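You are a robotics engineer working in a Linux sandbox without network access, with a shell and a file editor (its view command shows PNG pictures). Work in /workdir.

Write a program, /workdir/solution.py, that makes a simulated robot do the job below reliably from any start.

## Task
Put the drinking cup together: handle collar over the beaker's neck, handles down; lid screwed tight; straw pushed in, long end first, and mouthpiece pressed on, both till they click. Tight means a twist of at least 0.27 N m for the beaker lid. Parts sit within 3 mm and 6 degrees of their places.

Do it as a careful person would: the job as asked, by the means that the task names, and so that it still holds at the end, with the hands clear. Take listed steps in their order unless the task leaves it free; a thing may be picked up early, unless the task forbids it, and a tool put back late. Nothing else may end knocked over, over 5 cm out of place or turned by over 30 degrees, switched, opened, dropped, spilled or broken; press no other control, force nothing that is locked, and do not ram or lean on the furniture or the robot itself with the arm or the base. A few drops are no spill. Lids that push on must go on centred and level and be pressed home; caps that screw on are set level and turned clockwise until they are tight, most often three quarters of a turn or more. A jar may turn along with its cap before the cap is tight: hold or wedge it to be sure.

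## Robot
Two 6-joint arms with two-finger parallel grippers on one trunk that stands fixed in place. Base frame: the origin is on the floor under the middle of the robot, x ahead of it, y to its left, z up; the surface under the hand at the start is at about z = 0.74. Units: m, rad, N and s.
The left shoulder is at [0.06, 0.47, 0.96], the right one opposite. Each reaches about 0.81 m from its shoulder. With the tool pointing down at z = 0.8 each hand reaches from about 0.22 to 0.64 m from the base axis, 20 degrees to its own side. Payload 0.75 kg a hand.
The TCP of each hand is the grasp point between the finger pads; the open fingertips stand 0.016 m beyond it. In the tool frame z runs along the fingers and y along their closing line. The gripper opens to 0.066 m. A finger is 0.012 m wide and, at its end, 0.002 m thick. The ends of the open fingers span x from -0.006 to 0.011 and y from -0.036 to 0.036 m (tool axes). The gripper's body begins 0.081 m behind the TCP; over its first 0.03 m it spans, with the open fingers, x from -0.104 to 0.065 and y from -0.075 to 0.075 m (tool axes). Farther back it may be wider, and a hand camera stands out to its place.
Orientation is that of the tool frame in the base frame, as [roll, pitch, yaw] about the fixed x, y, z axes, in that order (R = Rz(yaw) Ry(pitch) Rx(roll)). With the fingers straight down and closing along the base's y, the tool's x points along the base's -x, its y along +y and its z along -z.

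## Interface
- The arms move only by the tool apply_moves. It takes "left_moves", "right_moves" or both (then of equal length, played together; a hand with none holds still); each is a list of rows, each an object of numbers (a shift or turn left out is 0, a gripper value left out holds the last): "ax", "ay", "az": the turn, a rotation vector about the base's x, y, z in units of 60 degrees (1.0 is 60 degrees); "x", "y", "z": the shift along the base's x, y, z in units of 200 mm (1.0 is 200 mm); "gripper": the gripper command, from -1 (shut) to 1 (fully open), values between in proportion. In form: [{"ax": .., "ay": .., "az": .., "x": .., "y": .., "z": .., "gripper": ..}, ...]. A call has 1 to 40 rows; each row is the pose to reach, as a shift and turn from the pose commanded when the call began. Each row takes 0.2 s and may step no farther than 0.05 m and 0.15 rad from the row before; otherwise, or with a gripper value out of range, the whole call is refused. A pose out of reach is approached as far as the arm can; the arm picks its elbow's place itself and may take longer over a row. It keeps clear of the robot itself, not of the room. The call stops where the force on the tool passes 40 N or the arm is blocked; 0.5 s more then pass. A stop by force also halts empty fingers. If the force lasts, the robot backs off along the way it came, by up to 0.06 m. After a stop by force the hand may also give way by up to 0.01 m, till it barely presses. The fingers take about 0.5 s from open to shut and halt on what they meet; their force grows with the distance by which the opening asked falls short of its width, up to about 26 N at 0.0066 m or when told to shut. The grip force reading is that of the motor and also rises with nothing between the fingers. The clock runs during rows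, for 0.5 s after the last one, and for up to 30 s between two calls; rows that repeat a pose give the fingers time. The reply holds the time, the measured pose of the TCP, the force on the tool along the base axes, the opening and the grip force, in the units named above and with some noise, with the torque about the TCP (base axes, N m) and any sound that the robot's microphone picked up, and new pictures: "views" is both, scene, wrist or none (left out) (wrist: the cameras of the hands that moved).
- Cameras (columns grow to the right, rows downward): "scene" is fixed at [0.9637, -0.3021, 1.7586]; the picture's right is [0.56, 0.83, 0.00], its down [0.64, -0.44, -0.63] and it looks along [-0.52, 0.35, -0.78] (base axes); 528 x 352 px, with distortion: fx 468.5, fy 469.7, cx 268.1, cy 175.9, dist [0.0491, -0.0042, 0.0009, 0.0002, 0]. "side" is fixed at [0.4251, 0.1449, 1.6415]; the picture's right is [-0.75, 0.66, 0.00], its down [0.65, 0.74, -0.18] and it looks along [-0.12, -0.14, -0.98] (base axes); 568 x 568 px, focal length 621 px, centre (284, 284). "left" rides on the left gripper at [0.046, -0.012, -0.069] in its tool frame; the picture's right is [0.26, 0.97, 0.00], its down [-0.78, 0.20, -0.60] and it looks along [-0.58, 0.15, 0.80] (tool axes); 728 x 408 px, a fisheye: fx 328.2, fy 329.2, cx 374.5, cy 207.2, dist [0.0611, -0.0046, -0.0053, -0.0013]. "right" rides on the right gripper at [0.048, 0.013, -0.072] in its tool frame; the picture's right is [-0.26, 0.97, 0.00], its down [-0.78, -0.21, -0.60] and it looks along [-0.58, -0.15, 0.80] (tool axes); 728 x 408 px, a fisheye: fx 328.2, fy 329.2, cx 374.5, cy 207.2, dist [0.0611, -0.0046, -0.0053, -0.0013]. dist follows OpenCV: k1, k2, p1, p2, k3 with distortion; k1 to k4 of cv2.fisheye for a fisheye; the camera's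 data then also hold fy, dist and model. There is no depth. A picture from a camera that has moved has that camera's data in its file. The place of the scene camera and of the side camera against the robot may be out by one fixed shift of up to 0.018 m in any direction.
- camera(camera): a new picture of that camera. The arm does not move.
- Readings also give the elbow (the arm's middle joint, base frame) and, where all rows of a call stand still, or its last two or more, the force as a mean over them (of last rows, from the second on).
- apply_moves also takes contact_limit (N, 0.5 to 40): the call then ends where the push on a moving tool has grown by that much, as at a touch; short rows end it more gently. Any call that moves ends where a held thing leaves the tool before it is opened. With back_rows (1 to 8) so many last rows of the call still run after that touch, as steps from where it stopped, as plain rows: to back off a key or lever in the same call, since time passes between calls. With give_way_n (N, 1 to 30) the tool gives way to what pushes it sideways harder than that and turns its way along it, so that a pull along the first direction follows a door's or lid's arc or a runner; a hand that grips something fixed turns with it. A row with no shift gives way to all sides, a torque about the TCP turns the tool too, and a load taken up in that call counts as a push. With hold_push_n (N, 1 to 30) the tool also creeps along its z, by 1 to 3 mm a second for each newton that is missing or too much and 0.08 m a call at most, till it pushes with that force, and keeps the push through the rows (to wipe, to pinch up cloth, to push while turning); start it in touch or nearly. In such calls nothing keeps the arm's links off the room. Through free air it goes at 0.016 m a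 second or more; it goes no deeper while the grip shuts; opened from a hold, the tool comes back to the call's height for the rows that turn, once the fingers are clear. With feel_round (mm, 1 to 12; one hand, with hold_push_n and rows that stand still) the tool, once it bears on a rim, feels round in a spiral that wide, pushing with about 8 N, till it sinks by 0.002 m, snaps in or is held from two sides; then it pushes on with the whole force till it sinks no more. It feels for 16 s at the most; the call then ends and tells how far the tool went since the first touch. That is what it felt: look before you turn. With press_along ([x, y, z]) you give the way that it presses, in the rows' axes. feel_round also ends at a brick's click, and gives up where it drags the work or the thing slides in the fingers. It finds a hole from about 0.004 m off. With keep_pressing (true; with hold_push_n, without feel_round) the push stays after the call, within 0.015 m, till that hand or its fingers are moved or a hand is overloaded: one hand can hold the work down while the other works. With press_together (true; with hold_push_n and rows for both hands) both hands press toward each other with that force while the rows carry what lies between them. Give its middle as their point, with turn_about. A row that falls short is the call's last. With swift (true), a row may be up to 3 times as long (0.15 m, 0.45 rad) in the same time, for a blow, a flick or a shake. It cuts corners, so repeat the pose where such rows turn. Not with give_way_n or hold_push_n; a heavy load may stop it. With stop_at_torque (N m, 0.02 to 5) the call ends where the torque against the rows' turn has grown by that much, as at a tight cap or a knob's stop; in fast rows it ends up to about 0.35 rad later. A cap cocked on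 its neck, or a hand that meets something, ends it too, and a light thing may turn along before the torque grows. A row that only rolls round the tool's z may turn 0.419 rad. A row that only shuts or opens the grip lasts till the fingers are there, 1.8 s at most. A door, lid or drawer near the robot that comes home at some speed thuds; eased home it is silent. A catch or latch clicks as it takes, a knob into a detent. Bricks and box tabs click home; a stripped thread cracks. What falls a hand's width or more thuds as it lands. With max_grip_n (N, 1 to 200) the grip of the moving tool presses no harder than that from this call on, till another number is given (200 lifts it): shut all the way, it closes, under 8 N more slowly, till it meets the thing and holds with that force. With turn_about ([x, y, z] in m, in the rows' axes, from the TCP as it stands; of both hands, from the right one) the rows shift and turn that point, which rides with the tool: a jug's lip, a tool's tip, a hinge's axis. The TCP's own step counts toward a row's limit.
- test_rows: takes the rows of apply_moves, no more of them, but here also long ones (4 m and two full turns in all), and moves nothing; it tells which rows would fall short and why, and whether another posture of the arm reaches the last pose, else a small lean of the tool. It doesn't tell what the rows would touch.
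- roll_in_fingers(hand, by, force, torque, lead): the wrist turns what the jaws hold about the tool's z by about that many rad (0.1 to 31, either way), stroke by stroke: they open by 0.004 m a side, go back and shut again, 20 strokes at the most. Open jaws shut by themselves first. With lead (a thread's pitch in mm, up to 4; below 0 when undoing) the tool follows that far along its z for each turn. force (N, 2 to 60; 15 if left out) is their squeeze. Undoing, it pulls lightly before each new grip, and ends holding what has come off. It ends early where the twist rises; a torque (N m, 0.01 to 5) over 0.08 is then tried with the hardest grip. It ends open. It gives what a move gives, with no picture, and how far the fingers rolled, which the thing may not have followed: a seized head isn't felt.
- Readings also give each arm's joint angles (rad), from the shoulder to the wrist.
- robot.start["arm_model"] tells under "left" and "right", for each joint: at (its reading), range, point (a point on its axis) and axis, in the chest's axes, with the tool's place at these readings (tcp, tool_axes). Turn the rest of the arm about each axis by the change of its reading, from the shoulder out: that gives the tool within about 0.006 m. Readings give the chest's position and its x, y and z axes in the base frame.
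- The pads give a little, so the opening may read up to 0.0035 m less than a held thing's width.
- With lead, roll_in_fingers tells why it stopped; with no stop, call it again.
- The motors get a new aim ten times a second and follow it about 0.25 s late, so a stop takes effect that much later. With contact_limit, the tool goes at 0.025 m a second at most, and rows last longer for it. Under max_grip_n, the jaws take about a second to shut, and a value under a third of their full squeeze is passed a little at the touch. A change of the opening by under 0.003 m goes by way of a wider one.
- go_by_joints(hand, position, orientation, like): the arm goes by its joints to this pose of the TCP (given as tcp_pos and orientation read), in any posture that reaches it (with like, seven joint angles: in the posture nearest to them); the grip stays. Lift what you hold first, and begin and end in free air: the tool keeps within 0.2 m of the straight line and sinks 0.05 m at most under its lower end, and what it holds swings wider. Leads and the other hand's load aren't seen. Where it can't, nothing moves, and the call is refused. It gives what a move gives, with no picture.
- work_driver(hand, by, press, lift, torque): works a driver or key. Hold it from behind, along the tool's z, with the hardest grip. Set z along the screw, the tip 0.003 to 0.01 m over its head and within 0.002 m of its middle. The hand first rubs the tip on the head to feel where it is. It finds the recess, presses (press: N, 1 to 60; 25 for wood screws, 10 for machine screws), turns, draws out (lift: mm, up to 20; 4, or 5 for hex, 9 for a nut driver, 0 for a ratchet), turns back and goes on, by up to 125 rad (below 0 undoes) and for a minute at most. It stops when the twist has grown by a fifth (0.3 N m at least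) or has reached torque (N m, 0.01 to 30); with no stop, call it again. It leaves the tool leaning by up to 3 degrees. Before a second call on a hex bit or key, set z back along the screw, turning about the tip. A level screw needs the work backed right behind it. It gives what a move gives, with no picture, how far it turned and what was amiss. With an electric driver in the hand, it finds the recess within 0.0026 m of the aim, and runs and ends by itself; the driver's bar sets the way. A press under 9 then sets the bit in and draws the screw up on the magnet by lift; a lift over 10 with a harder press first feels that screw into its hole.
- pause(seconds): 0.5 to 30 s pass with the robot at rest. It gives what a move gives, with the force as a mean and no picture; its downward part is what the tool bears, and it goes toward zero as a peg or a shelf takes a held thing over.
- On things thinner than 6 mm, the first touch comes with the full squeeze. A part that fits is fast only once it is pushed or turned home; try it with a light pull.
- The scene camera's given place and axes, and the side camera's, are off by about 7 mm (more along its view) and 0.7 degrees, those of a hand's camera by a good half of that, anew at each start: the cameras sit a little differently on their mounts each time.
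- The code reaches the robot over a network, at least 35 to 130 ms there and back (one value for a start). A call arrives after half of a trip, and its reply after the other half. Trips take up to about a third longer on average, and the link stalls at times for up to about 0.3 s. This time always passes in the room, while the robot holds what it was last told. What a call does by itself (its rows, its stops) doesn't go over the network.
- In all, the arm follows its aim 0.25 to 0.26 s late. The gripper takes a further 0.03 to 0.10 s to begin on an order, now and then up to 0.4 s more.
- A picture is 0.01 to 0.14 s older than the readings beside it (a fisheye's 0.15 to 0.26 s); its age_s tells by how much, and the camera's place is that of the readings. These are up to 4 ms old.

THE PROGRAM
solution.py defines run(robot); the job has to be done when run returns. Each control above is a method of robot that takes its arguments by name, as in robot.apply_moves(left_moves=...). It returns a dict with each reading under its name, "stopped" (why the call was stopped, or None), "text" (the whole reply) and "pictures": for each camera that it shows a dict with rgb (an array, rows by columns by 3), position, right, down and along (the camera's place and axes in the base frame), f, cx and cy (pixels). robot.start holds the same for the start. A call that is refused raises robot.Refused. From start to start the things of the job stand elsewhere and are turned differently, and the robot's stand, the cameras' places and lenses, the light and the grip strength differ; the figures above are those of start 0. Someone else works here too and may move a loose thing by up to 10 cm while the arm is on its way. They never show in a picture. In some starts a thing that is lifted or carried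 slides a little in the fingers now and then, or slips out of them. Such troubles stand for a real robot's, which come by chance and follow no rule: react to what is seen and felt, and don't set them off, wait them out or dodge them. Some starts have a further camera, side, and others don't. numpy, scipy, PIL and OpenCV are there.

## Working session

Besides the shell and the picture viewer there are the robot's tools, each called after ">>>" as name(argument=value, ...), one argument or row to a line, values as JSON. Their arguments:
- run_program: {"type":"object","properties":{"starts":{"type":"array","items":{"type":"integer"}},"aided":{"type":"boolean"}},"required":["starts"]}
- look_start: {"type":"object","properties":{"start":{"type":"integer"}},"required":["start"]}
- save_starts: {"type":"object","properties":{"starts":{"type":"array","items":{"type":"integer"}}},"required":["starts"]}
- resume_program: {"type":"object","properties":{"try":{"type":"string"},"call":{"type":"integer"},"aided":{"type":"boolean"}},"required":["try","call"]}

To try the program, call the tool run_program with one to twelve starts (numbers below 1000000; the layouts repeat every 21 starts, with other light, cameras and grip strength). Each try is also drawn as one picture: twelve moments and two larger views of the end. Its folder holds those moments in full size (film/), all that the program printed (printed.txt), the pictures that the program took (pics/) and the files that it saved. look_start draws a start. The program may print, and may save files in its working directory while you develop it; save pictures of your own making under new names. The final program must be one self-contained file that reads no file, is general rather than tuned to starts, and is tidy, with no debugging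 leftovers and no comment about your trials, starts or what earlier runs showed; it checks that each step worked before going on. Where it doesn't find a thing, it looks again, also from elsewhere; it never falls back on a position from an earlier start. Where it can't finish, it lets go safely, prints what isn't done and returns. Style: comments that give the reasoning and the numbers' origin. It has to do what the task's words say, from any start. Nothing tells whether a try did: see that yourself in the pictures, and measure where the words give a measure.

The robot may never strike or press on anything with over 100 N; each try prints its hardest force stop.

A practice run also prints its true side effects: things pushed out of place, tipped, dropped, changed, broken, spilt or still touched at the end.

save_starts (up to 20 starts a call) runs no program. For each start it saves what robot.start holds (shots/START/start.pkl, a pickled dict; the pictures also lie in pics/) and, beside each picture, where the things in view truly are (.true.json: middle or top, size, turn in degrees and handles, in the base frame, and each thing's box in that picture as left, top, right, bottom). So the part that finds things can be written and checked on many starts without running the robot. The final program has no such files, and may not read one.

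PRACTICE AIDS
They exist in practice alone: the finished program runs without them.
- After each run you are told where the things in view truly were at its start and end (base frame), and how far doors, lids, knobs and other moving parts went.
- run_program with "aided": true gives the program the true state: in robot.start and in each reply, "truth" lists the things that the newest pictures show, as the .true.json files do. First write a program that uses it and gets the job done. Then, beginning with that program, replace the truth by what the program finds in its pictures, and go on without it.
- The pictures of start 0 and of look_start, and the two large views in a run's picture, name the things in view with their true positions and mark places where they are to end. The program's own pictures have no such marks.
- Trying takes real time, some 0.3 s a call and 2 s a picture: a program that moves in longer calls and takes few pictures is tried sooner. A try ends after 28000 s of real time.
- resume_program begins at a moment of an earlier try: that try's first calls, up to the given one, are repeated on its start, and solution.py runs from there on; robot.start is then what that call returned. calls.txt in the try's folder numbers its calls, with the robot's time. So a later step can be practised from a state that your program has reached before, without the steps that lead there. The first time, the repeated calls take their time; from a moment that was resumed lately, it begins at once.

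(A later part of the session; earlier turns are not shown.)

```bash
cd /workdir && cat src/10_geom.py src/20_shapes.py src/30_vision.py
```

```text
"""Puts a child's drinking cup together: collar, lid, straw and mouthpiece, in that order.

The arms are soft and their readings are off by more than the parts' clearances, so everything is
steered by the hands' cameras. Outlines of the known shapes are fitted to the pictures, and one
filter keeps track of the things and of the arms' errors together. One hand fits a part while the
other watches from the side. The lid is turned till the wrist reads the twist asked for, and the
straw and the mouthpiece are pressed till they are heard to click.

Each step is chosen from the state that was last seen, so a part that is moved, slides in the
fingers or falls is looked for, taken up as it lies and fitted again.
"""

import contextlib
import copy
import functools
import itertools
from collections import namedtuple

import cv2
import numpy as np
from scipy.linalg import block_diag
from scipy.ndimage import gaussian_filter, maximum_filter
from scipy.spatial import KDTree
from scipy.spatial.transform import Rotation

MM = 0.001
DEG = np.pi / 180
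EX, EY, EZ = np.eye(3)
TABLE = 0.74  # Height of the table, from the robot's description.


# ---------------------------------------------------------------------------------------------
# Rigid motions. A pose is a 4 x 4 matrix.
# ---------------------------------------------------------------------------------------------

def norm(v):
    return np.linalg.norm(v, axis=-1)


def unit(v):
    return v / (norm(v)[..., None] + 1e-12)


def bearing(v):
    return np.arctan2(v[1], v[0])


def angle_between(a, b):
    return np.arccos(np.clip(unit(a) @ unit(b), -1, 1))


def turn(vector):
    return cv2.Rodrigues(np.asarray(vector, float))[0]


def turn_vector(rotation):
    return Rotation.from_matrix(rotation).as_rotvec()


def turn_onto(a, b):
    """The smallest turn that takes direction a to direction b."""
    return turn(unit(np.cross(a, b)) * angle_between(a, b))


def make_pose(position=(0, 0, 0), rotation=None):
    pose = np.eye(4)
    pose[:3, 3] = position
    if rotation is not None:
        pose[:3, :3] = rotation
    return pose


def inverse(pose):
    return make_pose(-pose[:3, :3].T @ pose[:3, 3], pose[:3, :3].T)


def carry(pose, points):
    return np.asarray(points) @ pose[:3, :3].T + pose[:3, 3]


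def shifted(pose, by):
    return make_pose(pose[:3, 3] + by, pose[:3, :3])


def turned(pose, rotation, about=None):
    about = pose[:3, 3] if about is None else about
    return make_pose(about + rotation @ (pose[:3, 3] - about), rotation @ pose[:3, :3])


def difference(a, b):
    """Shift and turn (six numbers) that take pose a to pose b."""
    return np.r_[b[:3, 3] - a[:3, 3], turn_vector(b[:3, :3] @ a[:3, :3].T)]


def moved(pose, step):
    return make_pose(pose[:3, 3] + step[:3], turn(step[3:]) @ pose[:3, :3])


def all_round(pose, count=24):
    """The pose turned about its own z in even steps."""
    return [pose @ make_pose(rotation=turn(2 * np.pi * i / count * EZ)) for i in range(count)]


def lean(pose):
    return angle_between(pose[:3, 2], EZ)


# ---------------------------------------------------------------------------------------------
# Shapes. Each is a list of convex pieces, with its origin in the middle of its underside.
# The sizes (mm) were measured by fitting these outlines to close pictures of the parts.
# ---------------------------------------------------------------------------------------------

PIECE = 18  # Longest piece, mm: the fisheye bends longer edges by more than a pixel.


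def sweep(first, last):
    """The convex pieces between two like polygons."""
    count = int(np.ceil(norm((last - first).mean(0)) / PIECE))
    cuts = [first + (last - first) * t for t in np.linspace(0, 1, count + 1)]
    return [np.vstack(pair) * MM for pair in zip(cuts, cuts[1:])]


def lathe(profile):
    """A round body from its (radius, height) profile."""
    sides = 48 if max(r for r, _ in profile) > 10 else 20
    a = np.arange(sides) * 2 * np.pi / sides
    rings = [np.c_[r * np.cos(a), r * np.sin(a), np.full(sides, z)] for r, z in profile]
    return [piece for pair in zip(rings, rings[1:]) for piece in sweep(*pair)]


def rounded(u0, u1, v0, v1, corner):
    """A rectangle with its corners cut off."""
    return np.array([(u + su * du, v + sv * dv) for u, su in ((u0, 1), (u1, -1))
                     for v, sv in ((v0, 1), (v1, -1)) for du, dv in ((corner, 0), (0, corner))])


def bar(section, axis, start, end):
    section = np.asarray(section, float)
    return sweep(np.insert(section, axis, start, axis=1), np.insert(section, axis, end, axis=1))


def lattice(x, y, z, step=15):
    """Points all through a box, about `step` apart."""
    return np.array(list(itertools.product(*[np.linspace(a, b, int((b - a) / step) + 2) for a, b in (x, y, z)]))) * MM


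def thinned(points):
    return points[np.unique(np.floor(points / (8 * MM)), axis=0, return_index=True)[1]]


def collar_shape():
    """A ring with two L-shaped handles along x. It stands on the handles' ends."""
    wall = np.insert(rounded(27.15, 34.3, 49.4, 61.5, 0.5), 1, 0, axis=1)
    cuts = [wall @ turn(a * EZ) for a in np.linspace(0, 2 * np.pi, 37)]
    handle = (bar(rounded(-11, 11, 51.7, 60.3, 1.7), 0, 32, 64.5)
              + bar(rounded(56.1, 66.2, -11, 11, 1.7), 2, 0.8, 58.6))
    return ([piece for pair in zip(cuts, cuts[1:]) for piece in sweep(*pair)]
            + handle + [piece * [-1, 1, 1] for piece in handle])


SHAPES = {
    # The beaker's grey foot hardly differs from the table, so only the white body is fitted.
    "beaker": lathe([(29, 8.5), (29, 68.3), (32, 68.3), (32, 71.9), (26.5, 71.9), (26.5, 98.4)]),
    "collar": collar_shape(),
    "lid": lathe([(30.9, 0.8), (30.9, 16.4), (29.2, 18.3), (8.5, 18.3), (8.5, 26.4)]),
    "holder": bar(rounded(-30.1, 30.1, 1.2, 23.5, 0.5), 0, -38, 38),
    "straw": lathe([(4.03, 0), (4.03, 92.4), (7.05, 92.4), (7.05, 105.8), (4.05, 105.8), (4.05, 131.7)]),
    "mouthpiece": lathe([(7.4, 0), (7.45, 14.9), (5.1, 21.1), (5.5, 27), (4.1, 29)]),
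}
POINTS = {name: np.unique(np.vstack(shape).round(5), axis=0) for name, shape in SHAPES.items()}
POINTS["beaker"] = np.vstack([POINTS["beaker"]] + lathe([(37, 0), (37, 6)]))
HEIGHT = {name: points[:, 2].max() for name, points in POINTS.items()}
# Fewer points, to keep clear of. The holder's also cover its top and its peg.
CLOUDS = {name: thinned(points) for name, points in POINTS.items()}
CLOUDS["holder"] = np.vstack([CLOUDS["holder"], thinned(lattice((-38, 38), (-30, 30), (23.5, 23.5), 8)),
                              [22 * MM, 0, 34 * MM]])

# The ways in which each thing can rest on the table, the likeliest first, as turns (degrees) about its x and y.
RESTS = {"beaker": [(0, 0)], "collar": [(0, 0), (65, 0), (180, 0), (0, 90)], "lid": [(0, 0), (180, 0), (90, 0)],
         "holder": [(0, 0)], "straw": [(88, 0), (0, 0)], "mouthpiece": [(0, 0), (90, 0)]}
# Where the straw (in a hole) and the mouthpiece (over a peg) stand in the holder.
IN_HOLDER = {"straw": np.array([-22, 0, 2]) * MM, "mouthpiece": np.array([22, 0, 24]) * MM}
# Height of each part's underside over the beaker's in the finished cup.
SEAT = {"collar": 22.5 * MM, "lid": 84 * MM, "straw": 18 * MM, "mouthpiece": 138.4 * MM}
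# The same height where the part, coming down, first meets the cup ...
ENTRY = {"collar": 49 * MM, "lid": 98.4 * MM, "straw": 110.4 * MM, "mouthpiece": 149.7 * MM}
# ... and the middle of the end that meets it, in the part's own axes.
MOUTH = {name: EZ * (49.4 * MM if name == "collar" else 0) for name in SEAT}


def resting(name, place, yaw=0.0, tip=None):
    """The pose of a thing on the table with its middle over `place`."""
    tip = tip or RESTS[name][0]
    rotation = turn(yaw * EZ) @ turn(np.r_[tip, 0] * DEG)
    middle = rotation[:, 2] * HEIGHT[name] / 2
    lowest = (POINTS[name] @ rotation[2]).min() if any(tip) else 0
    return make_pose([place[0] - middle[0], place[1] - middle[1], TABLE - lowest], rotation)


def all_rests(name, place, step):
    """All the ways in which a thing can lie at a place, turned by `step` degrees at a time."""
    for tip in RESTS[name]:
        repeat = 360 if sum(tip) % 180 else 180 if name in ("collar", "holder") else 1
        yield [resting(name, place, yaw * DEG, tip) for yaw in range(0, repeat, step)]


def look_alikes(name, pose):
    """The poses in which a part fills the same space."""
    return all_round(pose, 2 if name == "collar" else 24)


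def middle_of(name, pose):
    return carry(pose, EZ * HEIGHT[name] / 2)


# ---------------------------------------------------------------------------------------------
# Pictures
# ---------------------------------------------------------------------------------------------

# The colours of each thing once grey is evened out, from deep shade to overexposure, as a polygon
# of (hue in degrees, saturation in percent). Drawn round the histograms of their pixels.
COLOURS = {
    "lid": ((203, 24), (235, 24), (235, 100), (203, 100)),
    "collar": ((165, 22), (196, 22), (196, 100), (165, 100)),
    "mouthpiece": ((6, 45), (26, 45), (32, 57), (36, 60), (35, 100), (6, 100)),
    "straw": ((36, 100), (38, 57), (43, 44), (52, 38), (66, 33), (66, 100)),
    "holder": ((27, 18), (28, 45), (33, 55), (38, 55), (43, 42), (52, 36), (63, 32), (63, 10), (45, 14)),
    "ball": ((285, 20), (340, 20), (340, 100), (285, 100)),
}
PALETTES = {name: cv2.fillPoly(np.zeros((101, 361), np.uint8), [np.int32(corners)], 1)
            for name, corners in COLOURS.items()}
FAINT = 13  # Grey levels of colour that the pictures' grain stays under.
CLIPPED = 245  # With a channel this near the end of its scale, the hue shifts: orange turns yellow.


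class Picture:
    """A picture with its lens. The camera sits at `mount` on the Guess `carrier`."""

    def __init__(self, data, carrier, mount, grey, blinds=()):
        self.carrier, self.mount = carrier, mount
        self.focal = np.array([data["f"], data.get("fy", data["f"])])
        self.centre = np.array([data["cx"], data["cy"]])
        self.fisheye = data.get("model") == "fisheye"
        radial = list(data.get("dist", [0, 0]))[:4 if self.fisheye else 2]
        self.bend = np.array(radial[::-1] + [1.0])
        self.rgb = data["rgb"].astype(np.float32)
        self.size = np.array(self.rgb.shape[1::-1])
        even = np.where(self.rgb > 250, 1, np.minimum(self.rgb * grey.mean() / grey / 255, 1))
        self.hsv = cv2.cvtColor(even.astype(np.float32), cv2.COLOR_RGB2HSV)
        self.strengths = {}
        self.blinds = self.draw(blinds, inverse(mount))

    def camera(self):
        return self.carrier.world() @ self.mount

    def seen_from(self, pose):
        return inverse(self.camera()) @ pose

    def project(self, points):
        """Pixels of points that are given in the camera's axes."""
        off = np.hypot(points[..., 0], points[..., 1]) + 1e-12
        depth = points[..., 2]
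        t = np.minimum(np.arctan2(off, depth) if self.fisheye else off / np.maximum(depth, 1e-3), 1.5)
        return points[..., :2] * (t * np.polyval(self.bend, t * t) / off)[..., None] * self.focal + self.centre

    def pixel(self, points):
        return self.project(carry(inverse(self.camera()), points))

    def ray(self, pixel):
        """The direction, in the base frame, in which a pixel looks."""
        flat = (np.asarray(pixel) - self.centre) / self.focal
        t = bent = norm(flat)
        for _ in range(8):
            t = bent / np.polyval(self.bend, t * t)
        t = t if self.fisheye else np.arctan(t)
        return self.camera()[:3, :3] @ np.r_[unit(flat) * np.sin(t), np.cos(t)]

    def point_at_height(self, pixel, height):
        eye, ray = self.camera()[:3, 3], self.ray(pixel)
        return eye + ray * (height - eye[2]) / min(ray[2], -1e-3)

    def within(self, pixels, margin=0):
        return ((pixels >= margin) & (pixels <= self.size - 1 - margin)).all(-1)

    def strength(self, name):
        """How strongly each pixel shows the thing's colour, in grey levels; 0 where it doesn't."""
        if name not in self.strengths:
            hue, saturation, bright = cv2.split(self.hsv)
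            if name == "beaker":  # The table and the beaker's grey foot stay under about 100 grey levels.
                value = np.maximum(255 * bright * (1 - saturation) - 85, 0) * (saturation < 0.2)
            else:
                value = 255 * bright * saturation * PALETTES[name][np.int32(100 * saturation), np.int32(hue)]
            self.strengths[name] = value.astype(np.float32)
        return self.strengths[name]

    def mask(self, name):
        return self.strength(name) > FAINT

    def draw(self, shape, pose):
        """Rough distance image of a shape (pose in the camera's axes); infinite beside it."""
        image = np.full(self.rgb.shape[:2], np.inf, np.float32)
        pieces = [carry(pose, piece) for piece in shape]
        for distance, piece in sorted(((norm(p.mean(0)), p) for p in pieces), key=lambda item: -item[0]):
            if piece[:, 2].max() > 0:
                hull = cv2.convexHull(np.rint(self.project(piece) * 16).astype(np.int32))
                cv2.fillConvexPoly(image, hull, float(distance), shift=4)
        return image

    def outline(self, shape, pose, spacing=3.0):
        """Points of a shape (in its own axes) on its outline, and the outward normals there."""
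        points, flats, normals, sides, starts = [], [], [], [], [0]
        for piece in shape:
            flat = self.project(carry(pose, piece))
            loop = cv2.convexHull(flat.astype(np.float32), returnPoints=False)[:, 0]
            loop = np.r_[loop, loop[0]]
            steps = np.diff(flat[loop], axis=0)
            outward = unit(steps[:, ::-1] * [1, -1])
            run = np.r_[0, np.cumsum(norm(steps))]
            at = np.arange(spacing / 2, run[-1], spacing)
            side = np.searchsorted(run, at) - 1
            share = ((at - run[side]) / (run[side + 1] - run[side]))[:, None]
            points.append(piece[loop[side]] * (1 - share) + piece[loop[side + 1]] * share)
            flats.append(flat[loop[side]] + steps[side] * share)
            normals.append(outward[side])
            sides.append(np.c_[outward, -(outward * flat[loop[:-1]]).sum(1)])
            starts.append(starts[-1] + len(steps))
        points, flats, normals, sides = map(np.vstack, (points, flats, normals, sides))
        keep = np.flatnonzero(self.within(flats, 4))
        for beyond in (0.05, 3.0):  # No other piece may cover the point or lie just outside it.
            probe = np.c_[flats[keep] + normals[keep] * beyond, np.ones(len(keep))]
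            keep = keep[(np.maximum.reduceat(probe @ sides.T, starts[:-1], axis=1) > 0).all(1)]
        return points[keep], normals[keep]

    def edges(self, name, pixels, normals, reach):
        """How far along each normal the thing's colour ends, whether such an end was found, and
        where none can be told."""
        steps = np.arange(-reach - 3, reach + 3.1, 0.5)
< truncated lines 338-366 >
...-----------------------------------------------------------------------
# Fitting outlines to pictures
# ---------------------------------------------------------------------------------------------

def spread(shift, tilt, lever=np.zeros(3)):
    """The ways in which a pose may be off, as columns of one standard deviation each.

    The turns are about the point at `lever` from the origin."""
    shifts, turns = np.eye(3) * shift, np.eye(3) * tilt
    return np.block([[shifts, np.cross(lever, turns.T).T], [np.zeros((3, 3)), turns]])


class Unknowns:
    """Numbers that a fit has to find, each scaled so that its prior is a standard normal.

    The groups (slices) in `jumpy` have long tails: mostly small, but now and then large."""

    def __init__(self, count, jumpy=()):
        self.values, self.covariance, self.jumpy = np.zeros(count), np.eye(count), jumpy

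    def stiffness(self):
        stiffness = np.ones(len(self.values))
        for group in self.jumpy:
            stiffness[group] = 1 / (1 + self.values[group] @ self.values[group] / 6)
        return stiffness


class Guess:
    """An uncertain pose in the frame of the Guess `parent` (None: the base frame).

    `ways` tells how the unknowns shift and turn it."""

    def __init__(self, pose, ways, unknowns, parent=None, name=None):
        self.prior, self.ways, self.unknowns, self.parent, self.name = pose, ways, unknowns, parent, name
        self.expected = 0  # Points of its outline that should be in view ...
        self.support = 0  # ... and those that lie on an edge of the right colour.

    def pose(self):
        return moved(self.prior, self.ways @ self.unknowns.values)

    def world(self):
        return self.pose() if self.parent is None else self.parent.world() @ self.pose()

    def chain(self):
        return [self] + (self.parent.chain() if self.parent else [])

    def share(self):
        return self.support / max(self.expected, 1)

    def effect(self, points, pulls):
        """The change, per unknown, of how far riding points lie along `pulls` (base frame)."""
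        axes = np.eye(3) if self.parent is None else self.parent.world()[:3, :3]
        return np.c_[pulls @ axes, np.cross(points - self.world()[:3, 3], pulls) @ axes] @ self.ways


def independent(*entries):
    """Guesses, from (pose, ways, name), whose errors have nothing to do with each other."""
    ways = block_diag(*[entry[1] for entry in entries])
    unknowns = Unknowns(ways.shape[1])
    return [Guess(pose, ways[6 * i:6 * i + 6], unknowns, name=name) for i, (pose, _, name) in enumerate(entries)]


def adjust(matches, tolerance):
    """Sets the unknowns so that model points meet their pixels along the normals.

    A match is (picture, guess, points, normals, pixels, noise). Each gets a small free offset
    as well, because blur and glare make a thing look about 0.2 pixels larger or smaller."""
    unknowns = matches[0][1].unknowns
    count = len(unknowns.values)
    state = np.r_[unknowns.values, np.zeros(len(matches))]
    for _ in range(5):
        stiffness = np.r_[unknowns.stiffness(), np.ones(len(matches))]
        normal_matrix, gradient = np.diag(stiffness), stiffness * state
        for index, (picture, guess, points, normals, pixels, noise) in enumerate(matches, count):
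            camera = picture.camera()
            world = carry(guess.world(), points)
            local = carry(inverse(camera), world)
            flat = picture.project(local)
            slopes = (picture.project(local[:, None] + 1e-6 * np.eye(3)) - flat[:, None]) / 1e-6
            pulls = (slopes * normals[:, None]).sum(2) @ camera[:3, :3].T
            rows = np.zeros((len(points), len(state)))
            rows[:, index] = 0.2
            for sign, chain in ((1, guess.chain()), (-1, picture.carrier.chain())):
                for link in chain:
                    rows[:, :count] += sign * link.effect(world, pulls)
            miss = ((flat - pixels) * normals).sum(1) + 0.2 * state[index]
            weight = 1 / (noise * (1 + (miss / tolerance) ** 2)) ** 2
            normal_matrix += rows.T @ (rows * weight[:, None])
            gradient += rows.T @ (miss * weight)
        covariance = np.linalg.inv(normal_matrix)
        state = state - covariance @ gradient
        unknowns.values, unknowns.covariance = state[:count], covariance[:count, :count]


def covers(picture, guesses):
    """For each guess, where in the picture something nearer hides it (with a few pixels to spare)."""
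    things = {link for guess in guesses for link in guess.chain() if link.name}  # With those that they ride on.
    drawn = {thing.name: picture.draw(SHAPES[thing.name], picture.seen_from(thing.world())) for thing in things}
    wider = {name: cv2.erode(image, np.ones((7, 7))) for name, image in drawn.items()}
    blinds = cv2.erode(picture.blinds, np.ones((7, 7)))
    result = []
    for guess in guesses:
        # Distances are those of the pieces' middles, so in doubt a thing counts as hidden.
        # What stands in the holder is seen against it, though.
        hidden = blinds < wider[guess.name] + 12 * MM
        for name, image in wider.items():
            if name != guess.name:
                hidden |= image < wider[guess.name] + (0 if name == "holder" else 12 * MM)
        result.append(hidden)
    return result


def fit_edges(pictures, guesses, reaches=(9, 5, 3, 2)):
    """Draws the outlines of the guesses onto the edges, looking less far (pixels) each time."""
    for reach in reaches:
        matches = []
        for guess in guesses:
            guess.support = guess.expected = 0
        for picture in pictures:
            for guess, hidden in zip(guesses, covers(picture, guesses)):
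                pose = picture.seen_from(guess.world())
                points, normals = picture.outline(SHAPES[guess.name], pose)
                if not len(points):
                    continue
                pixels = picture.project(carry(pose, points))
                free = sample(np.uint8(hidden), pixels[None], cv2.INTER_NEAREST)[0] == 0
                offsets, found, doubt = picture.edges(guess.name, pixels, normals, reach)
                use = free & found
                guess.support += (use & (abs(offsets) < 1.3)).sum()
                guess.expected += (free & ~doubt).sum()
                if use.sum() >= 8:
                    # Neighbouring points err alike: all of them count as about 30 independent ones.
                    noise = 0.15 * reach * np.sqrt(1 + use.sum() / 30)
                    matches.append((picture, guess, points[use], normals[use],
                                    (pixels + normals * offsets[:, None])[use], noise))
        if matches:
            adjust(matches, 0.6 * reach)


def slide(picture, name, pose, hidden, reach):
    """The shift (pixels) that best lays a silhouette on a patch of its colour, and how well (to 1)."""
    inside = np.isfinite(picture.draw(SHAPES[name], picture.seen_from(pose))).astype(np.uint8)
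    area = cv2.countNonZero(inside)
    if area < 20:
        return np.zeros(2), 0.0
    around = cv2.dilate(inside, np.ones((9, 9)))
    x, y, w, h = cv2.boundingRect(around)
    box = np.s_[y:y + h, x:x + w]
    pattern = 2 * inside[box].astype(np.float32) - around[box]
    window = np.s_[y:y + h + 2 * reach, x:x + w + 2 * reach]
    coloured, unknown = (np.pad(image, reach)[window].astype(np.float32)
                         for image in (picture.mask(name), hidden & ~picture.mask(name)))
    score = cv2.matchTemplate(coloured, pattern, cv2.TM_CCORR)
    shown = area - cv2.matchTemplate(unknown, inside[box].astype(np.float32), cv2.TM_CCORR)
    far = norm(np.moveaxis(np.indices(score.shape), 0, -1) - reach) / reach
    _, best, _, at = cv2.minMaxLoc(score / (0.7 * shown + 0.3 * area) * (1 - 0.1 * far))
    return np.array(at) - reach, best


def fit_blobs(pictures, guesses, reach):
    """Brings the guesses near enough to the patches of their colours for fit_edges to take over."""
    matches = []
    for picture in pictures:
        for guess, hidden in zip(guesses, covers(picture, guesses)):
            shift, quality = slide(picture, guess.name, guess.world(), hidden, reach)
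            shown = picture.within(picture.pixel(carry(guess.world(), POINTS[guess.name])))
            if quality > 0.45 and shown.mean() > 0.4:
                middle = np.tile(POINTS[guess.name][shown].mean(0), (2, 1))
                pixels = picture.pixel(carry(guess.world(), middle)) + shift
                matches.append((picture, guess, middle, np.eye(2), pixels, 1.5))
    if matches:
        adjust(matches, 3 * reach)


def on_work_area(point, margin=0.0):
    """The part of the table that the hands can reach, in front of the robot's base plate."""
    return 0.15 < point[0] < 0.85 and abs(point[1]) < 0.45 + margin


def patches(picture, name):
    """Places on the table where a patch of the thing's colour has about the thing's size."""
    mask = cv2.morphologyEx(picture.mask(name).astype(np.uint8), cv2.MORPH_OPEN, np.ones((2, 2)))
    _, _, stats, centres = cv2.connectedComponentsWithStats(cv2.morphologyEx(mask, cv2.MORPH_CLOSE, np.ones((5, 5))))
    places = []
    for area, centre in zip(stats[1:, cv2.CC_STAT_AREA], centres[1:]):
        level = middle_of(name, resting(name, (0, 0)))[2]
        place = picture.point_at_height(centre, level)
        if area >= 15 and on_work_area(place):
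            pose = picture.seen_from(resting(name, place))
            ratio = area / max(np.isfinite(picture.draw(SHAPES[name], pose)).sum(), 1)
            if 0.25 < ratio < 3.5:
                places.append((abs(np.log(ratio)), place))
    return [place for _, place in sorted(places, key=lambda item: item[0])[:4]]


def on_table(shift, yaw):
    return spread([shift, shift, 0], [0, 0, yaw])


def any_way(name, pose, shift, tilt):
    return spread(shift, tilt, lever=middle_of(name, pose) - pose[:3, 3])


def trial(pictures, name, pose, ways, camera_ways):
    """Fits one guess at a thing's pose by itself. Returns its merit (to 2; 0 if it is wrong) and the pose."""
    pictures = [copy.copy(picture) for picture in pictures]
    guess, *carriers = independent((pose, ways, name), *[(p.carrier.world(), camera_ways, None) for p in pictures])
    for picture, carrier in zip(pictures, carriers):
        picture.carrier = carrier
    fit_edges(pictures, [guess], (12, 9, 6, 4, 3, 2))
    fills = sorted(slide(p, name, guess.pose(), np.isfinite(p.blinds), 1)[1] for p in pictures)[-2:]
    sunk = max(TABLE - 2 * MM - carry(guess.pose(), POINTS[name])[:, 2].min(), 0)
    holds = guess.support >= 18 and guess.share() > 0.65 and fills[0] > 0.5 and sunk < 12 * MM
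    return holds * (guess.share() + np.mean(fills) - sunk / (50 * MM)), guess.pose()


def hole_contrast(picture, pose):
    """How clearly (0 to about 0.5) the lid's dark hole shows where this pose has it: on top of the
    spout, or on the floor of the hollow side. Its outline is much the same either way up."""
    pose = picture.seen_from(pose)
    height = 26.4 if pose[:3, 2] @ pose[:3, 3] < 0 else 16
    points = np.array([(0, 0, height)] + [(6.5 * np.cos(a), 6.5 * np.sin(a), height) for a in np.arange(12) * 30 * DEG])
    pixels = picture.project(carry(pose, points * MM + lattice((-2, 2), (-2, 2), (0, 0), 1)[:, None]))
    blue = sample(picture.rgb, pixels)[..., 2] + 1
    on_lid = (sample(picture.strength("lid"), pixels)[:, 1:] > FAINT).all(1)
    return np.clip(on_lid * (1 - blue[:, 0] / np.percentile(blue[:, 1:], 20, axis=1)), 0, 0.5).max()


def search(picture, name, camera_ways):
    """The pose of a thing that rests as usual anywhere on the table in this picture, or None."""
    if name == "beaker":  # The parts that are on it already hide some of it.
        picture = copy.copy(picture)
        picture.blinds = np.where(picture.mask("collar") | picture.mask("lid"), np.float32(0), picture.blinds)

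    def slid(pose):
        shift, fill = slide(picture, name, pose, np.isfinite(picture.blinds), 40)
        middle = middle_of(name, pose)
        return fill, shifted(pose, picture.point_at_height(picture.pixel(middle) + shift, middle[2]) - middle)

    fits = [(0, None)]
    for place in patches(picture, name):
        starts = sorted(map(slid, next(all_rests(name, place, 12))), key=lambda item: -item[0])
        fits += [trial([picture], name, pose, on_table(10 * MM, 10 * DEG), camera_ways)
                 for fill, pose in starts[:3] if fill > 0.25]
    return max(fits, key=lambda item: item[0])[1]


def free_poses(pictures, name, place):
    """Poses near a place, tilted any way, in which a thing covers little but its own colour in
    all these pictures. They are found by climbing from many random ones."""
    apart = [cv2.distanceTransform(np.uint8(~picture.mask(name)), cv2.DIST_L2, 3) for picture in pictures]

    def reward(points):
        """For rows of points: 1 if all lie on the colour, a half for those that can't be seen."""
        total = 0
        for picture, distances in zip(pictures, apart):
            pixels = picture.pixel(points)
            hidden = sample(picture.blinds, pixels, cv2.INTER_NEAREST) < norm(points - picture.camera()[:3, 3])
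            total += np.where(picture.within(pixels), np.maximum(6 / (6 + sample(distances, pixels)), hidden / 2), 0.5)
        return (total * (points[..., 2] > TABLE - 4 * MM)).mean(1) / len(pictures)

    def merits(turns, middles):
        return reward(model @ turns.reshape(-1, 3, 3).transpose(0, 2, 1) + middles.reshape(-1, 1, 3))

    room = lattice((-180, 180), (-180, 180), (5, 160), 9.5) + [*place[:2], TABLE]
    coloured = reward(room[:, None])
    if coloured.max() < 0.75:
        return []
    rng, middle = np.random.default_rng(0), middle_of(name, np.eye(4))
    model = rng.permutation(CLOUDS[name])[:60] - middle
    turns = Rotation.from_quat(rng.normal(size=(4000, 4))).as_matrix()
    middles = rng.choice(room[coloured > 0.9 * coloured.max()], 4000)
    middles -= np.einsum("nij,nj->ni", turns, rng.choice(model, 4000))
    best = np.argsort(-merits(turns, middles))[:50]
    for scale in np.geomspace(1, 0.08, 16):
        steps = rng.normal(size=(50, 30, 6)) * np.linspace(0, scale, 30)[:, None]
        twists = Rotation.from_rotvec(0.6 * steps[..., 3:].reshape(-1, 3)).as_matrix().reshape(50, 30, 3, 3)
        turns, middles = twists @ turns[best][:, None], middles[best][:, None] + 15 * MM * steps[..., :3]
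        values = merits(turns, middles).reshape(50, 30)
        order = np.argsort(-values.max(1))
        best = order, values.argmax(1)[order]
    poses = []
    for pose in map(make_pose, middles[best], turns[best]):
        if all(abs(pose[:3, 2] @ other[:3, 2]) < np.cos(15 * DEG) for other in poses[2:]):
            poses.append(pose)
    # The colour alone hardly tells one end of a thing from the other.
    return [pose @ make_pose(rotation=turn(over * EX)) @ make_pose(-middle)
            for pose in poses[:8] for over in (0, np.pi)]
```

```bash
cd /workdir && sed -n 115,150p src/30_vision.py; cat src/35_fingers.py src/40_arm.py
```

```text
            probe = np.c_[flats[keep] + normals[keep] * beyond, np.ones(len(keep))]
            keep = keep[(np.maximum.reduceat(probe @ sides.T, starts[:-1], axis=1) > 0).all(1)]
        return points[keep], normals[keep]

    def edges(self, name, pixels, normals, reach):
        """How far along each normal the thing's colour ends, whether such an end was found, and
        where none can be told."""
        steps = np.arange(-reach - 3, reach + 3.1, 0.5)
        where = pixels[:, None] + normals[:, None] * steps[:, None]
        rgb, strength = sample(self.rgb, where), sample(self.strength(name), where)
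        slope = norm(rgb[:, 7:-5] - rgb[:, 5:-7]) + 0.5 * norm(rgb[:, 8:-4] - rgb[:, 4:-8])
        inside, outside = strength[:, 2:-10], strength[:, 11:-1]
        is_end = (inside > FAINT) & (outside < 0.35 * inside)
        offsets, found = peaks(slope, is_end & (slope > 12), steps[6:-6])
        # White has its like in walls and windows, other colours fade under glare, and all in deep shade.
        glare = (rgb[:, :5].min(2).mean(1) > 150) | (rgb[:, :5].max(2).mean(1) > CLIPPED)
        doubt = strength[:, -1] > FAINT if name == "beaker" else glare
        doubt |= rgb[:, 4:9].max(2).min(1) < 25
        return offsets, found, ~found & doubt


def sample(image, pixels, how=cv2.INTER_LINEAR):
    return cv2.remap(image, pixels.astype(np.float32), None, how, borderMode=cv2.BORDER_REPLICATE)


def peaks(values, allowed, steps):
    """Per row, the place of the best allowed local maximum (near ones preferred), if there is one."""
    before, middle, after = values[:, :-2], values[:, 1:-1], values[:, 2:]
    score = (middle * (middle >= before) * (middle > after) * allowed[:, 1:-1]
             * np.exp(-(steps[1:-1] / steps[-1]) ** 2))
    at = np.arange(len(values)), score.argmax(1)
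    bend = np.minimum(before[at] + after[at] - 2 * middle[at], -1e-9)
    between = np.clip((before[at] - after[at]) / (2 * bend), -0.5, 0.5)
    return steps[at[1] + 1] + between * (steps[1] - steps[0]), score[at] > 0


# ---------------------------------------------------------------------------------------------
# The fingers as the hand's own camera sees them (tool axes, mm, y counted from the pad).
# Their straight edges were measured in pictures taken at several openings.
# ---------------------------------------------------------------------------------------------

FINGER_EDGES = (((-3.1, 0.6, 13.0), (-17.8, 4.5, -30.0), 30),  # Far edge of the inner face,
                ((-0.8, 0.4, 15.3), (6.3, 0.4, 15.3), 10),  # the tip,
                ((8.2, 2.5, 13.5), (14.9, 17.2, -20.0), 24))  # near edge of the outer face.
# Cross-sections from the tip back: z, least and most x, least and most y.
FINGER_SECTIONS = ((15.3, -2.3, 7.9, 0.4, 1.8), (-22, -15.1, 15.5, 3.6, 18.2), (-31, -18.2, 19.5, 4.4, 30),
                   (-42, -22, 19, 5.3, 34), (-66, -30, 15, 7, 40))


def finger_shape(gap):
    cuts = [np.array([(x, y + gap / MM / 2, z) for x in (x0, x1) for y in (y0, y1)])
            for z, x0, x1, y0, y1 in FINGER_SECTIONS]
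    finger = [piece for pair in zip(cuts, cuts[1:]) for piece in sweep(*pair)]
    return finger + [piece * [1, -1, 1] for piece in finger]


def find_mount(pictures, gaps):
    """The camera's true pose in the tool frame, from the fingers' edges at several openings.

    The given pose is off by several millimetres, more than the open jaws have to spare round
    the lid. Also returns the share of the edges' points that were found."""
    lens = copy.copy(pictures[0])
    lines = [np.linspace(a, b, count) * [1, side, 1] * MM for a, b, count in FINGER_EDGES for side in (1, -1)]
    shut = np.vstack(lines)
    points = np.vstack([shut + np.sign(shut) * EY * gap / 2 for gap in gaps])
    along = np.vstack([np.gradient(line, axis=0) for line in lines] * len(gaps))
    # Dark fingers before a dark table: the logarithm evens the contrast out.
    logs = [np.log(cv2.GaussianBlur(p.rgb.mean(2), (0, 0), 0.8) + 10) for p in pictures]
    slopes = [np.dstack([cv2.Sobel(image, -1, 1, 0), cv2.Sobel(image, -1, 0, 1)]) / 8 for image in logs]

    def layout(view):
        pixels = lens.project(carry(view, points))
        return pixels, unit(lens.project(carry(view, points + along / 10)) - pixels)[:, ::-1] * [1, -1]

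    def contrast(pixels, normals):
        """Evidence of an edge across each normal; no single strong edge may outweigh the rest."""
        found = np.vstack([sample(*pair) for pair in zip(slopes, np.split(pixels, len(gaps)))])
        across = abs((found * normals[:, None]).sum(2))
        askew = abs((found * (normals[:, ::-1] * [1, -1])[:, None]).sum(2))
        clean = np.maximum(across - askew, 0)
        return clean / (clean + 0.04)

    def refined(view):
        lens.carrier, tool = independent((np.eye(4), spread(0, 0), None), (view, spread(3 * MM, 0.3 * DEG), None))
        for reach in (5, 3, 2):
            pixels, normals = layout(tool.pose())
            steps = np.arange(-reach, reach + 0.1, 0.5)
            values = contrast(pixels[:, None] + normals[:, None] * steps[:, None], normals)
            values = cv2.GaussianBlur(values, (5, 1), 0)
            offsets, found = peaks(values, values > 0.15, steps)
            adjust([(lens, tool, points[found], normals[found], (pixels + normals * offsets[:, None])[found], 0.7)],
                   0.5 * reach)
        return values[:, len(steps) // 2].mean(), inverse(tool.pose()), (found & (abs(offsets) < 1)).mean()

    given, lens.mount = inverse(lens.mount), np.eye(4)
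    starts = []
    for depth in np.arange(-24, 24.1, 2):
        shifts = np.array(list(itertools.product(*[np.arange(-14, 14.1, 0.7)] * 2, [depth]))) * MM
        scores = contrast(lens.project(carry(given, points)[:, None] + shifts), layout(given)[1]).mean(0)
        starts.append((scores.max(), shifted(given, shifts[scores.argmax()])))
    starts.sort(key=lambda item: -item[0])
    return max((refined(view) for _, view in starts[:6]), key=lambda item: item[0])[1:]


# ---------------------------------------------------------------------------------------------
# The arms
# ---------------------------------------------------------------------------------------------

class Setback(Exception):
    """A step went wrong; the state has to be looked at anew before it is tried again."""


OPEN = 66 * MM
BLOCKED = 3.5 * MM  # A hand that is free ends less than this above where it was sent.
STILL = 0.0008  # Half a step of the joints' encoders, rad.
# Link lengths and the kink of the upper arm, worked out from robot.start["arm_model"].
UPPER_ARM, FOREARM, HAND, KINK = 0.3059, 0.3, 0.1997, 0.1959
HAND_AXES = np.array([[0, 0, 1], [0, 1, 0], [-1, 0, 0]])  # Of the tool, with the wrist straight.
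# How far an arm's truth may lie from its readings: six joint zeros, the pose of its base, the
# pose of its tool. The sizes come from comparing readings with pictures.
ARM_ERRORS = np.r_[0.02, 0.015, 0.015, 0.05, 0.03, 0.06,
                   [4 * MM] * 3, [0.007] * 3, [0.5 * MM] * 3, [0.004] * 3]
# Rough joint stiffness, N m per rad, from the force readings against the lag behind the command.
STIFFNESS = np.array([100, 260, 240, 80, 70, 9])


class Arm:
    """One arm. Poses that go in and out are true ones, by the errors estimated so far."""

    def __init__(self, robot, name):
        self.robot, self.name = robot, name
        self.side = 1 if name == "right" else -1  # The arms mirror each other.
        model = robot.start["arm_model"][name]
        self.shoulder = np.round(robot.start["chest position"], 2) + model["point"][1]
        self.limits = np.delete(model["range"], 2, axis=0)  # The third joint is a dummy.
        self.errors = np.zeros(len(ARM_ERRORS))
        self.trim = np.zeros((2, 6))  # What this arm's lags differ by from the usual ones.
        self.mount = self.grey = None
        self.heard = ""
        self.failed_grasps = []
        self.read(robot.start)
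        self.aim = self.joints.copy()  # The joint angles last commanded.

    def read(self, reply):
        self.reply = reply
        self.heard += "".join(line for line in reply["text"].splitlines() if line.startswith("heard"))
        self.read_pose = make_pose(reply[self.name + "_tcp_pos"],
                                   Rotation.from_euler("xyz", reply[self.name + "_orientation"]).as_matrix())
        # The pose is given with more digits than the joint angles are.
        self.joints = self.backward(self.read_pose)
        if self.joints is None or min(self.joints[2], self.joints[4]) < 0.15:
            self.joints = np.delete(reply[self.name + "_joint angles"], 2)
        self.gap = reply[self.name + "_finger_gap"]
        self.squeeze = reply[self.name + "_grip_force"]
        self.twist = -self.read_pose[:3, 2] @ reply[self.name + "_wrist_torque"]  # Against turning clockwise.

    def forward(self, q):
        waist = turn(self.side * q[0] * EZ)
        upper = waist @ turn((q[1] + KINK - np.pi / 2) * EY)
        fore = waist @ turn((q[1] + q[2] - np.pi / 2) * EY)
        tool = fore @ turn(self.side * q[3] * EX) @ turn(q[4] * EY) @ turn(self.side * q[5] * EX) @ HAND_AXES
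        return make_pose(self.shoulder + UPPER_ARM * upper[:, 0] + FOREARM * fore[:, 0] + HAND * tool[:, 2], tool)

    def backward(self, pose):
        """Joint angles with the elbow up and the wrist bent down, or None if out of reach."""
        wrist = pose[:3, 3] - HAND * pose[:3, 2] - self.shoulder
        span = norm(wrist)
        if not 0.1 < span < UPPER_ARM + FOREARM:
            return None
        rise = np.arcsin(wrist[2] / span)
        upper = rise + np.arccos((UPPER_ARM ** 2 + span ** 2 - FOREARM ** 2) / (2 * UPPER_ARM * span))
        fore = rise - np.arccos((FOREARM ** 2 + span ** 2 - UPPER_ARM ** 2) / (2 * FOREARM * span))
        m = (turn(bearing(wrist) * EZ) @ turn(-fore * EY)).T @ pose[:3, :3] @ HAND_AXES.T
        return np.array([self.side * bearing(wrist), np.pi / 2 - KINK - upper, upper + KINK - fore,
                         self.side * np.arctan2(m[1, 0], -m[2, 0]), np.arccos(np.clip(m[0, 0], -1, 1)),
                         self.side * np.arctan2(m[0, 1], m[0, 2])])

    def mountings(self, errors):
        """The errors of the base and of the tool as poses, to go before and after the arm's own."""
        base = moved(make_pose(self.shoulder), errors[6:12]) @ make_pose(-self.shoulder)
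        return base, moved(np.eye(4), errors[12:])

    def pose_at(self, joints, errors=None):
        errors = self.errors if errors is None else errors
        base, tool = self.mountings(errors)
        return base @ self.forward(joints + errors[:6]) @ tool

    def pose(self):
        return self.pose_at(self.joints)

    def error_effects(self):
        """How the true pose changes with each of the errors."""
        pose = self.pose()
        return np.array([difference(pose, self.pose_at(self.joints, self.errors + step)) / 1e-5
                         for step in 1e-5 * np.eye(len(self.errors))]).T

    def joints_for(self, pose):
        """The readings at which the tool is truly at `pose`, or None if it can't go there."""
        base, tool = self.mountings(self.errors)
        joints = self.backward(inverse(base) @ pose @ inverse(tool))
        if joints is None:
            return None
        joints = joints - self.errors[:6]
        within = (joints > self.limits[:, 0] + 0.05).all() and (joints < self.limits[:, 1] - 0.05).all()
        # With the elbow or the wrist straight, the arm stalls instead of following its rows;
        # turned backward, it meets the trunk.
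        return joints if within and joints[2] > 0.35 and joints[4] > 0.15 and abs(joints[0]) < 1.6 else None

    def strain(self, pose):
        """0 for an easy pose, growing toward a straight elbow or wrist or a joint's end."""
        q = self.joints_for(pose)
        if q is None:
            return np.inf
        tight = np.maximum([(q[1] - 1.05) / 0.1, (0.95 - q[2]) / 0.3, (0.55 - q[4]) / 0.2, (q[4] - 1.9) / 0.15,
                            (abs(q[3]) - 0.6) / 0.9, (abs(q[5]) - 1.6) / 1.0], 0)
        return tight @ tight

    def lags(self, joints):
        """Reading less command for a joint that has moved up (row 0) or down (row 1) its scale.

        Weight and friction, both growing with the arm's reach, as measured on free moves."""
        reach = norm((self.forward(joints)[:3, 3] - self.shoulder)[:2])
        return self.trim + [[-0.002, 0.0065, 0.001, -0.002, 0, -0.002],
                            [0.002, 0.066 * reach, 0.013, 0.002, 0.0035, 0.002]]

    def aims_for(self, path):
        """The commands under which the joints, lagging as they do, pass along `path`."""
        up, down = self.lags(self.joints)
        aims, last, lag = [], self.joints, np.clip(self.joints - self.aim, up - 0.003, down + 0.003)
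        for joints in path:
            up, down = self.lags(joints)
            change = joints - last
            moves = abs(change) > STILL
            lag = np.where(moves, np.where(change > 0, up, down), lag)
            last = np.where(moves, joints, last)
            aims.append(joints - lag)
        return aims

    def play(self, aims, opening=None):
        """Commands these joint angles one after another."""
        fine = [self.aim]
        for aim in aims:
            step = difference(self.forward(fine[-1]), self.forward(aim))
            angle = max(norm(step[3:]), abs(aim - fine[-1]).max())
            count = int(max(norm(step[:3]) / 0.04, angle / 0.12)) + 1  # Under a row's limits.
            fine += list(np.linspace(fine[-1], aim, count + 1)[1:])
        for first in range(1, len(fine), 24):
            origin, rows = self.forward(self.aim), []
            for aim in fine[first:first + 24]:
                step = difference(origin, self.forward(aim)) / np.repeat([0.2, 60 * DEG], 3)
                rows.append(dict(zip(("x", "y", "z", "ax", "ay", "az"), step.tolist())))
                if opening is not None:
                    rows[-1]["gripper"] = float(np.clip(2 * opening / OPEN - 1, -1, 1))
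                self.aim = aim
            self.read(self.robot.apply_moves(**{self.name + "_moves": rows}))
            self.check_stop()

    def check_stop(self):
        if self.reply["stopped"] or "out of reach" in self.reply["text"]:
            self.aim = self.slack()
            raise Setback(f"the {self.name} hand fell short: {self.reply['stopped'] or 'out of reach'}")

    def slack(self):
        """The command under which the arm stays where it is and presses on nothing."""
        return self.joints - self.lags(self.joints).mean(0)

    def follow(self, poses, step):
        """Goes straight from pose to pose, by `step` a row."""
        path = []
        for start, end in zip([self.pose()] + poses, poses):
            way = difference(start, end)
            count = int(max(norm(way[:3]), norm(way[3:]) * 0.12) / step) + 1
            path += [self.joints_for(moved(start, way * (i + 1) / count)) for i in range(count)]
        if path[-1] is None:
            raise Setback(f"the {self.name} hand can't reach that far")
        aims = self.aims_for([joints for joints in path if joints is not None])
        # A joint that reverses overshoots if its command jumps across the friction in one row.
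        self.play([(self.aim + aims[0]) / 2] + aims)

    def move(self, target, step=20 * MM):
        """Goes straight toward a pose. Returns how far above it the hand ends."""
        self.follow([target], step)
        return self.pose()[2, 3] - target[2, 3]

    def settle(self, target, point=np.zeros(3), tolerance=0.5 * MM, tries=6):
        """Nudges the free hand until `point` (tool axes) is where `target` has it.

        The joints stick and slip by about a millimetre, so this may take a few goes; each one
        teaches their friction a little better. Height matters less than the place sideways."""
        for _ in range(tries):
            pose, before = self.pose(), self.joints
            miss = carry(target, point) - carry(pose, point)
            askew = norm(difference(pose, target)[3:])
            if norm(miss * [1, 1, 0.35]) < tolerance and askew < 0.8 * DEG:
                return
            goal = shifted(pose, miss) if askew < 0.4 * DEG else target
            if min(self.move(goal, 8 * MM), -miss[2]) > BLOCKED + 2 * MM:
                raise Setback(f"something is in the way of the {self.name} hand")
            wanted = self.joints_for(goal)
            went = np.array([wanted > before + STILL, wanted < before - STILL])
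            limit = np.array([2, 8, 6, 2, 4, 2]) * 0.001  # The spread among arms.
            self.trim = np.clip(self.trim + 0.3 * went * (self.joints - wanted), -limit, limit)

    def swing(self, target=None):
        """Goes by the joints through free air, or with no target stays. Either makes the commanded
        pose known again, which it isn't after a stop."""
        joints = self.joints if target is None else self.joints_for(target)
        if joints is None:
            raise Setback(f"the {self.name} hand can't reach that far")
        aim = self.slack() if target is None else self.aims_for([joints])[0]
        pose = self.forward(aim)
        try:
            self.read(self.robot.go_by_joints(
                hand=self.name, position=pose[:3, 3].tolist(), like=np.insert(aim, 2, 0).tolist(),
                orientation=Rotation.from_matrix(pose[:3, :3]).as_euler("xyz").tolist()))
        except self.robot.Refused as refusal:
            raise Setback(f"the {self.name} hand can't go there: {refusal}") from None
        self.aim = aim
        self.check_stop()

    def pressing(self, force):
        """The command under which the fingertips press straight down on what they rest on.

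        Each joint is led by just the torque that it has to give. A command that merely lay
        deeper would push sideways almost as hard as down, and tip the cup."""
        tips = 8 * MM * EZ
        here = carry(self.pose(), tips)[2]
        levers = np.array([carry(self.pose_at(self.joints + step), tips)[2] - here for step in 1e-5 * np.eye(6)]) / 1e-5
        return self.joints - self.lags(self.joints)[0] * [0, 1, 1, 0, 0, 0] - force * levers / STIFFNESS

    def jaws(self, opening):
        self.play([self.aim] * 2, opening)

    def down(self, position, tilt=0.0, heading=None):
        """A pose with the fingers down, leaning by `tilt` toward `heading` (default: straight out)."""
        heading = bearing(np.asarray(position) - self.shoulder) if heading is None else heading
        return make_pose(position, turn(heading * EZ) @ turn((np.pi - tilt) * EY))

    def at_height(self, pose, height):
        """The pose brought to this height, leaning outward as far as the reach demands."""
        allowed = min(self.strain(pose), 10)
        pose = shifted(pose, (height - pose[2, 3]) * EZ)
        axis = unit(np.cross(pose[:3, 3] - self.shoulder, EZ))
        leans = [turned(pose, turn(axis * angle * DEG)) for angle in range(0, 50, 5)]
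        return leans[np.argmin([max(self.strain(leaning) - allowed, 1) + i / 6 for i, leaning in enumerate(leans)])]

    def lift(self, by):
        self.move(self.at_height(self.pose(), self.pose()[2, 3] + by), 8 * MM)
```

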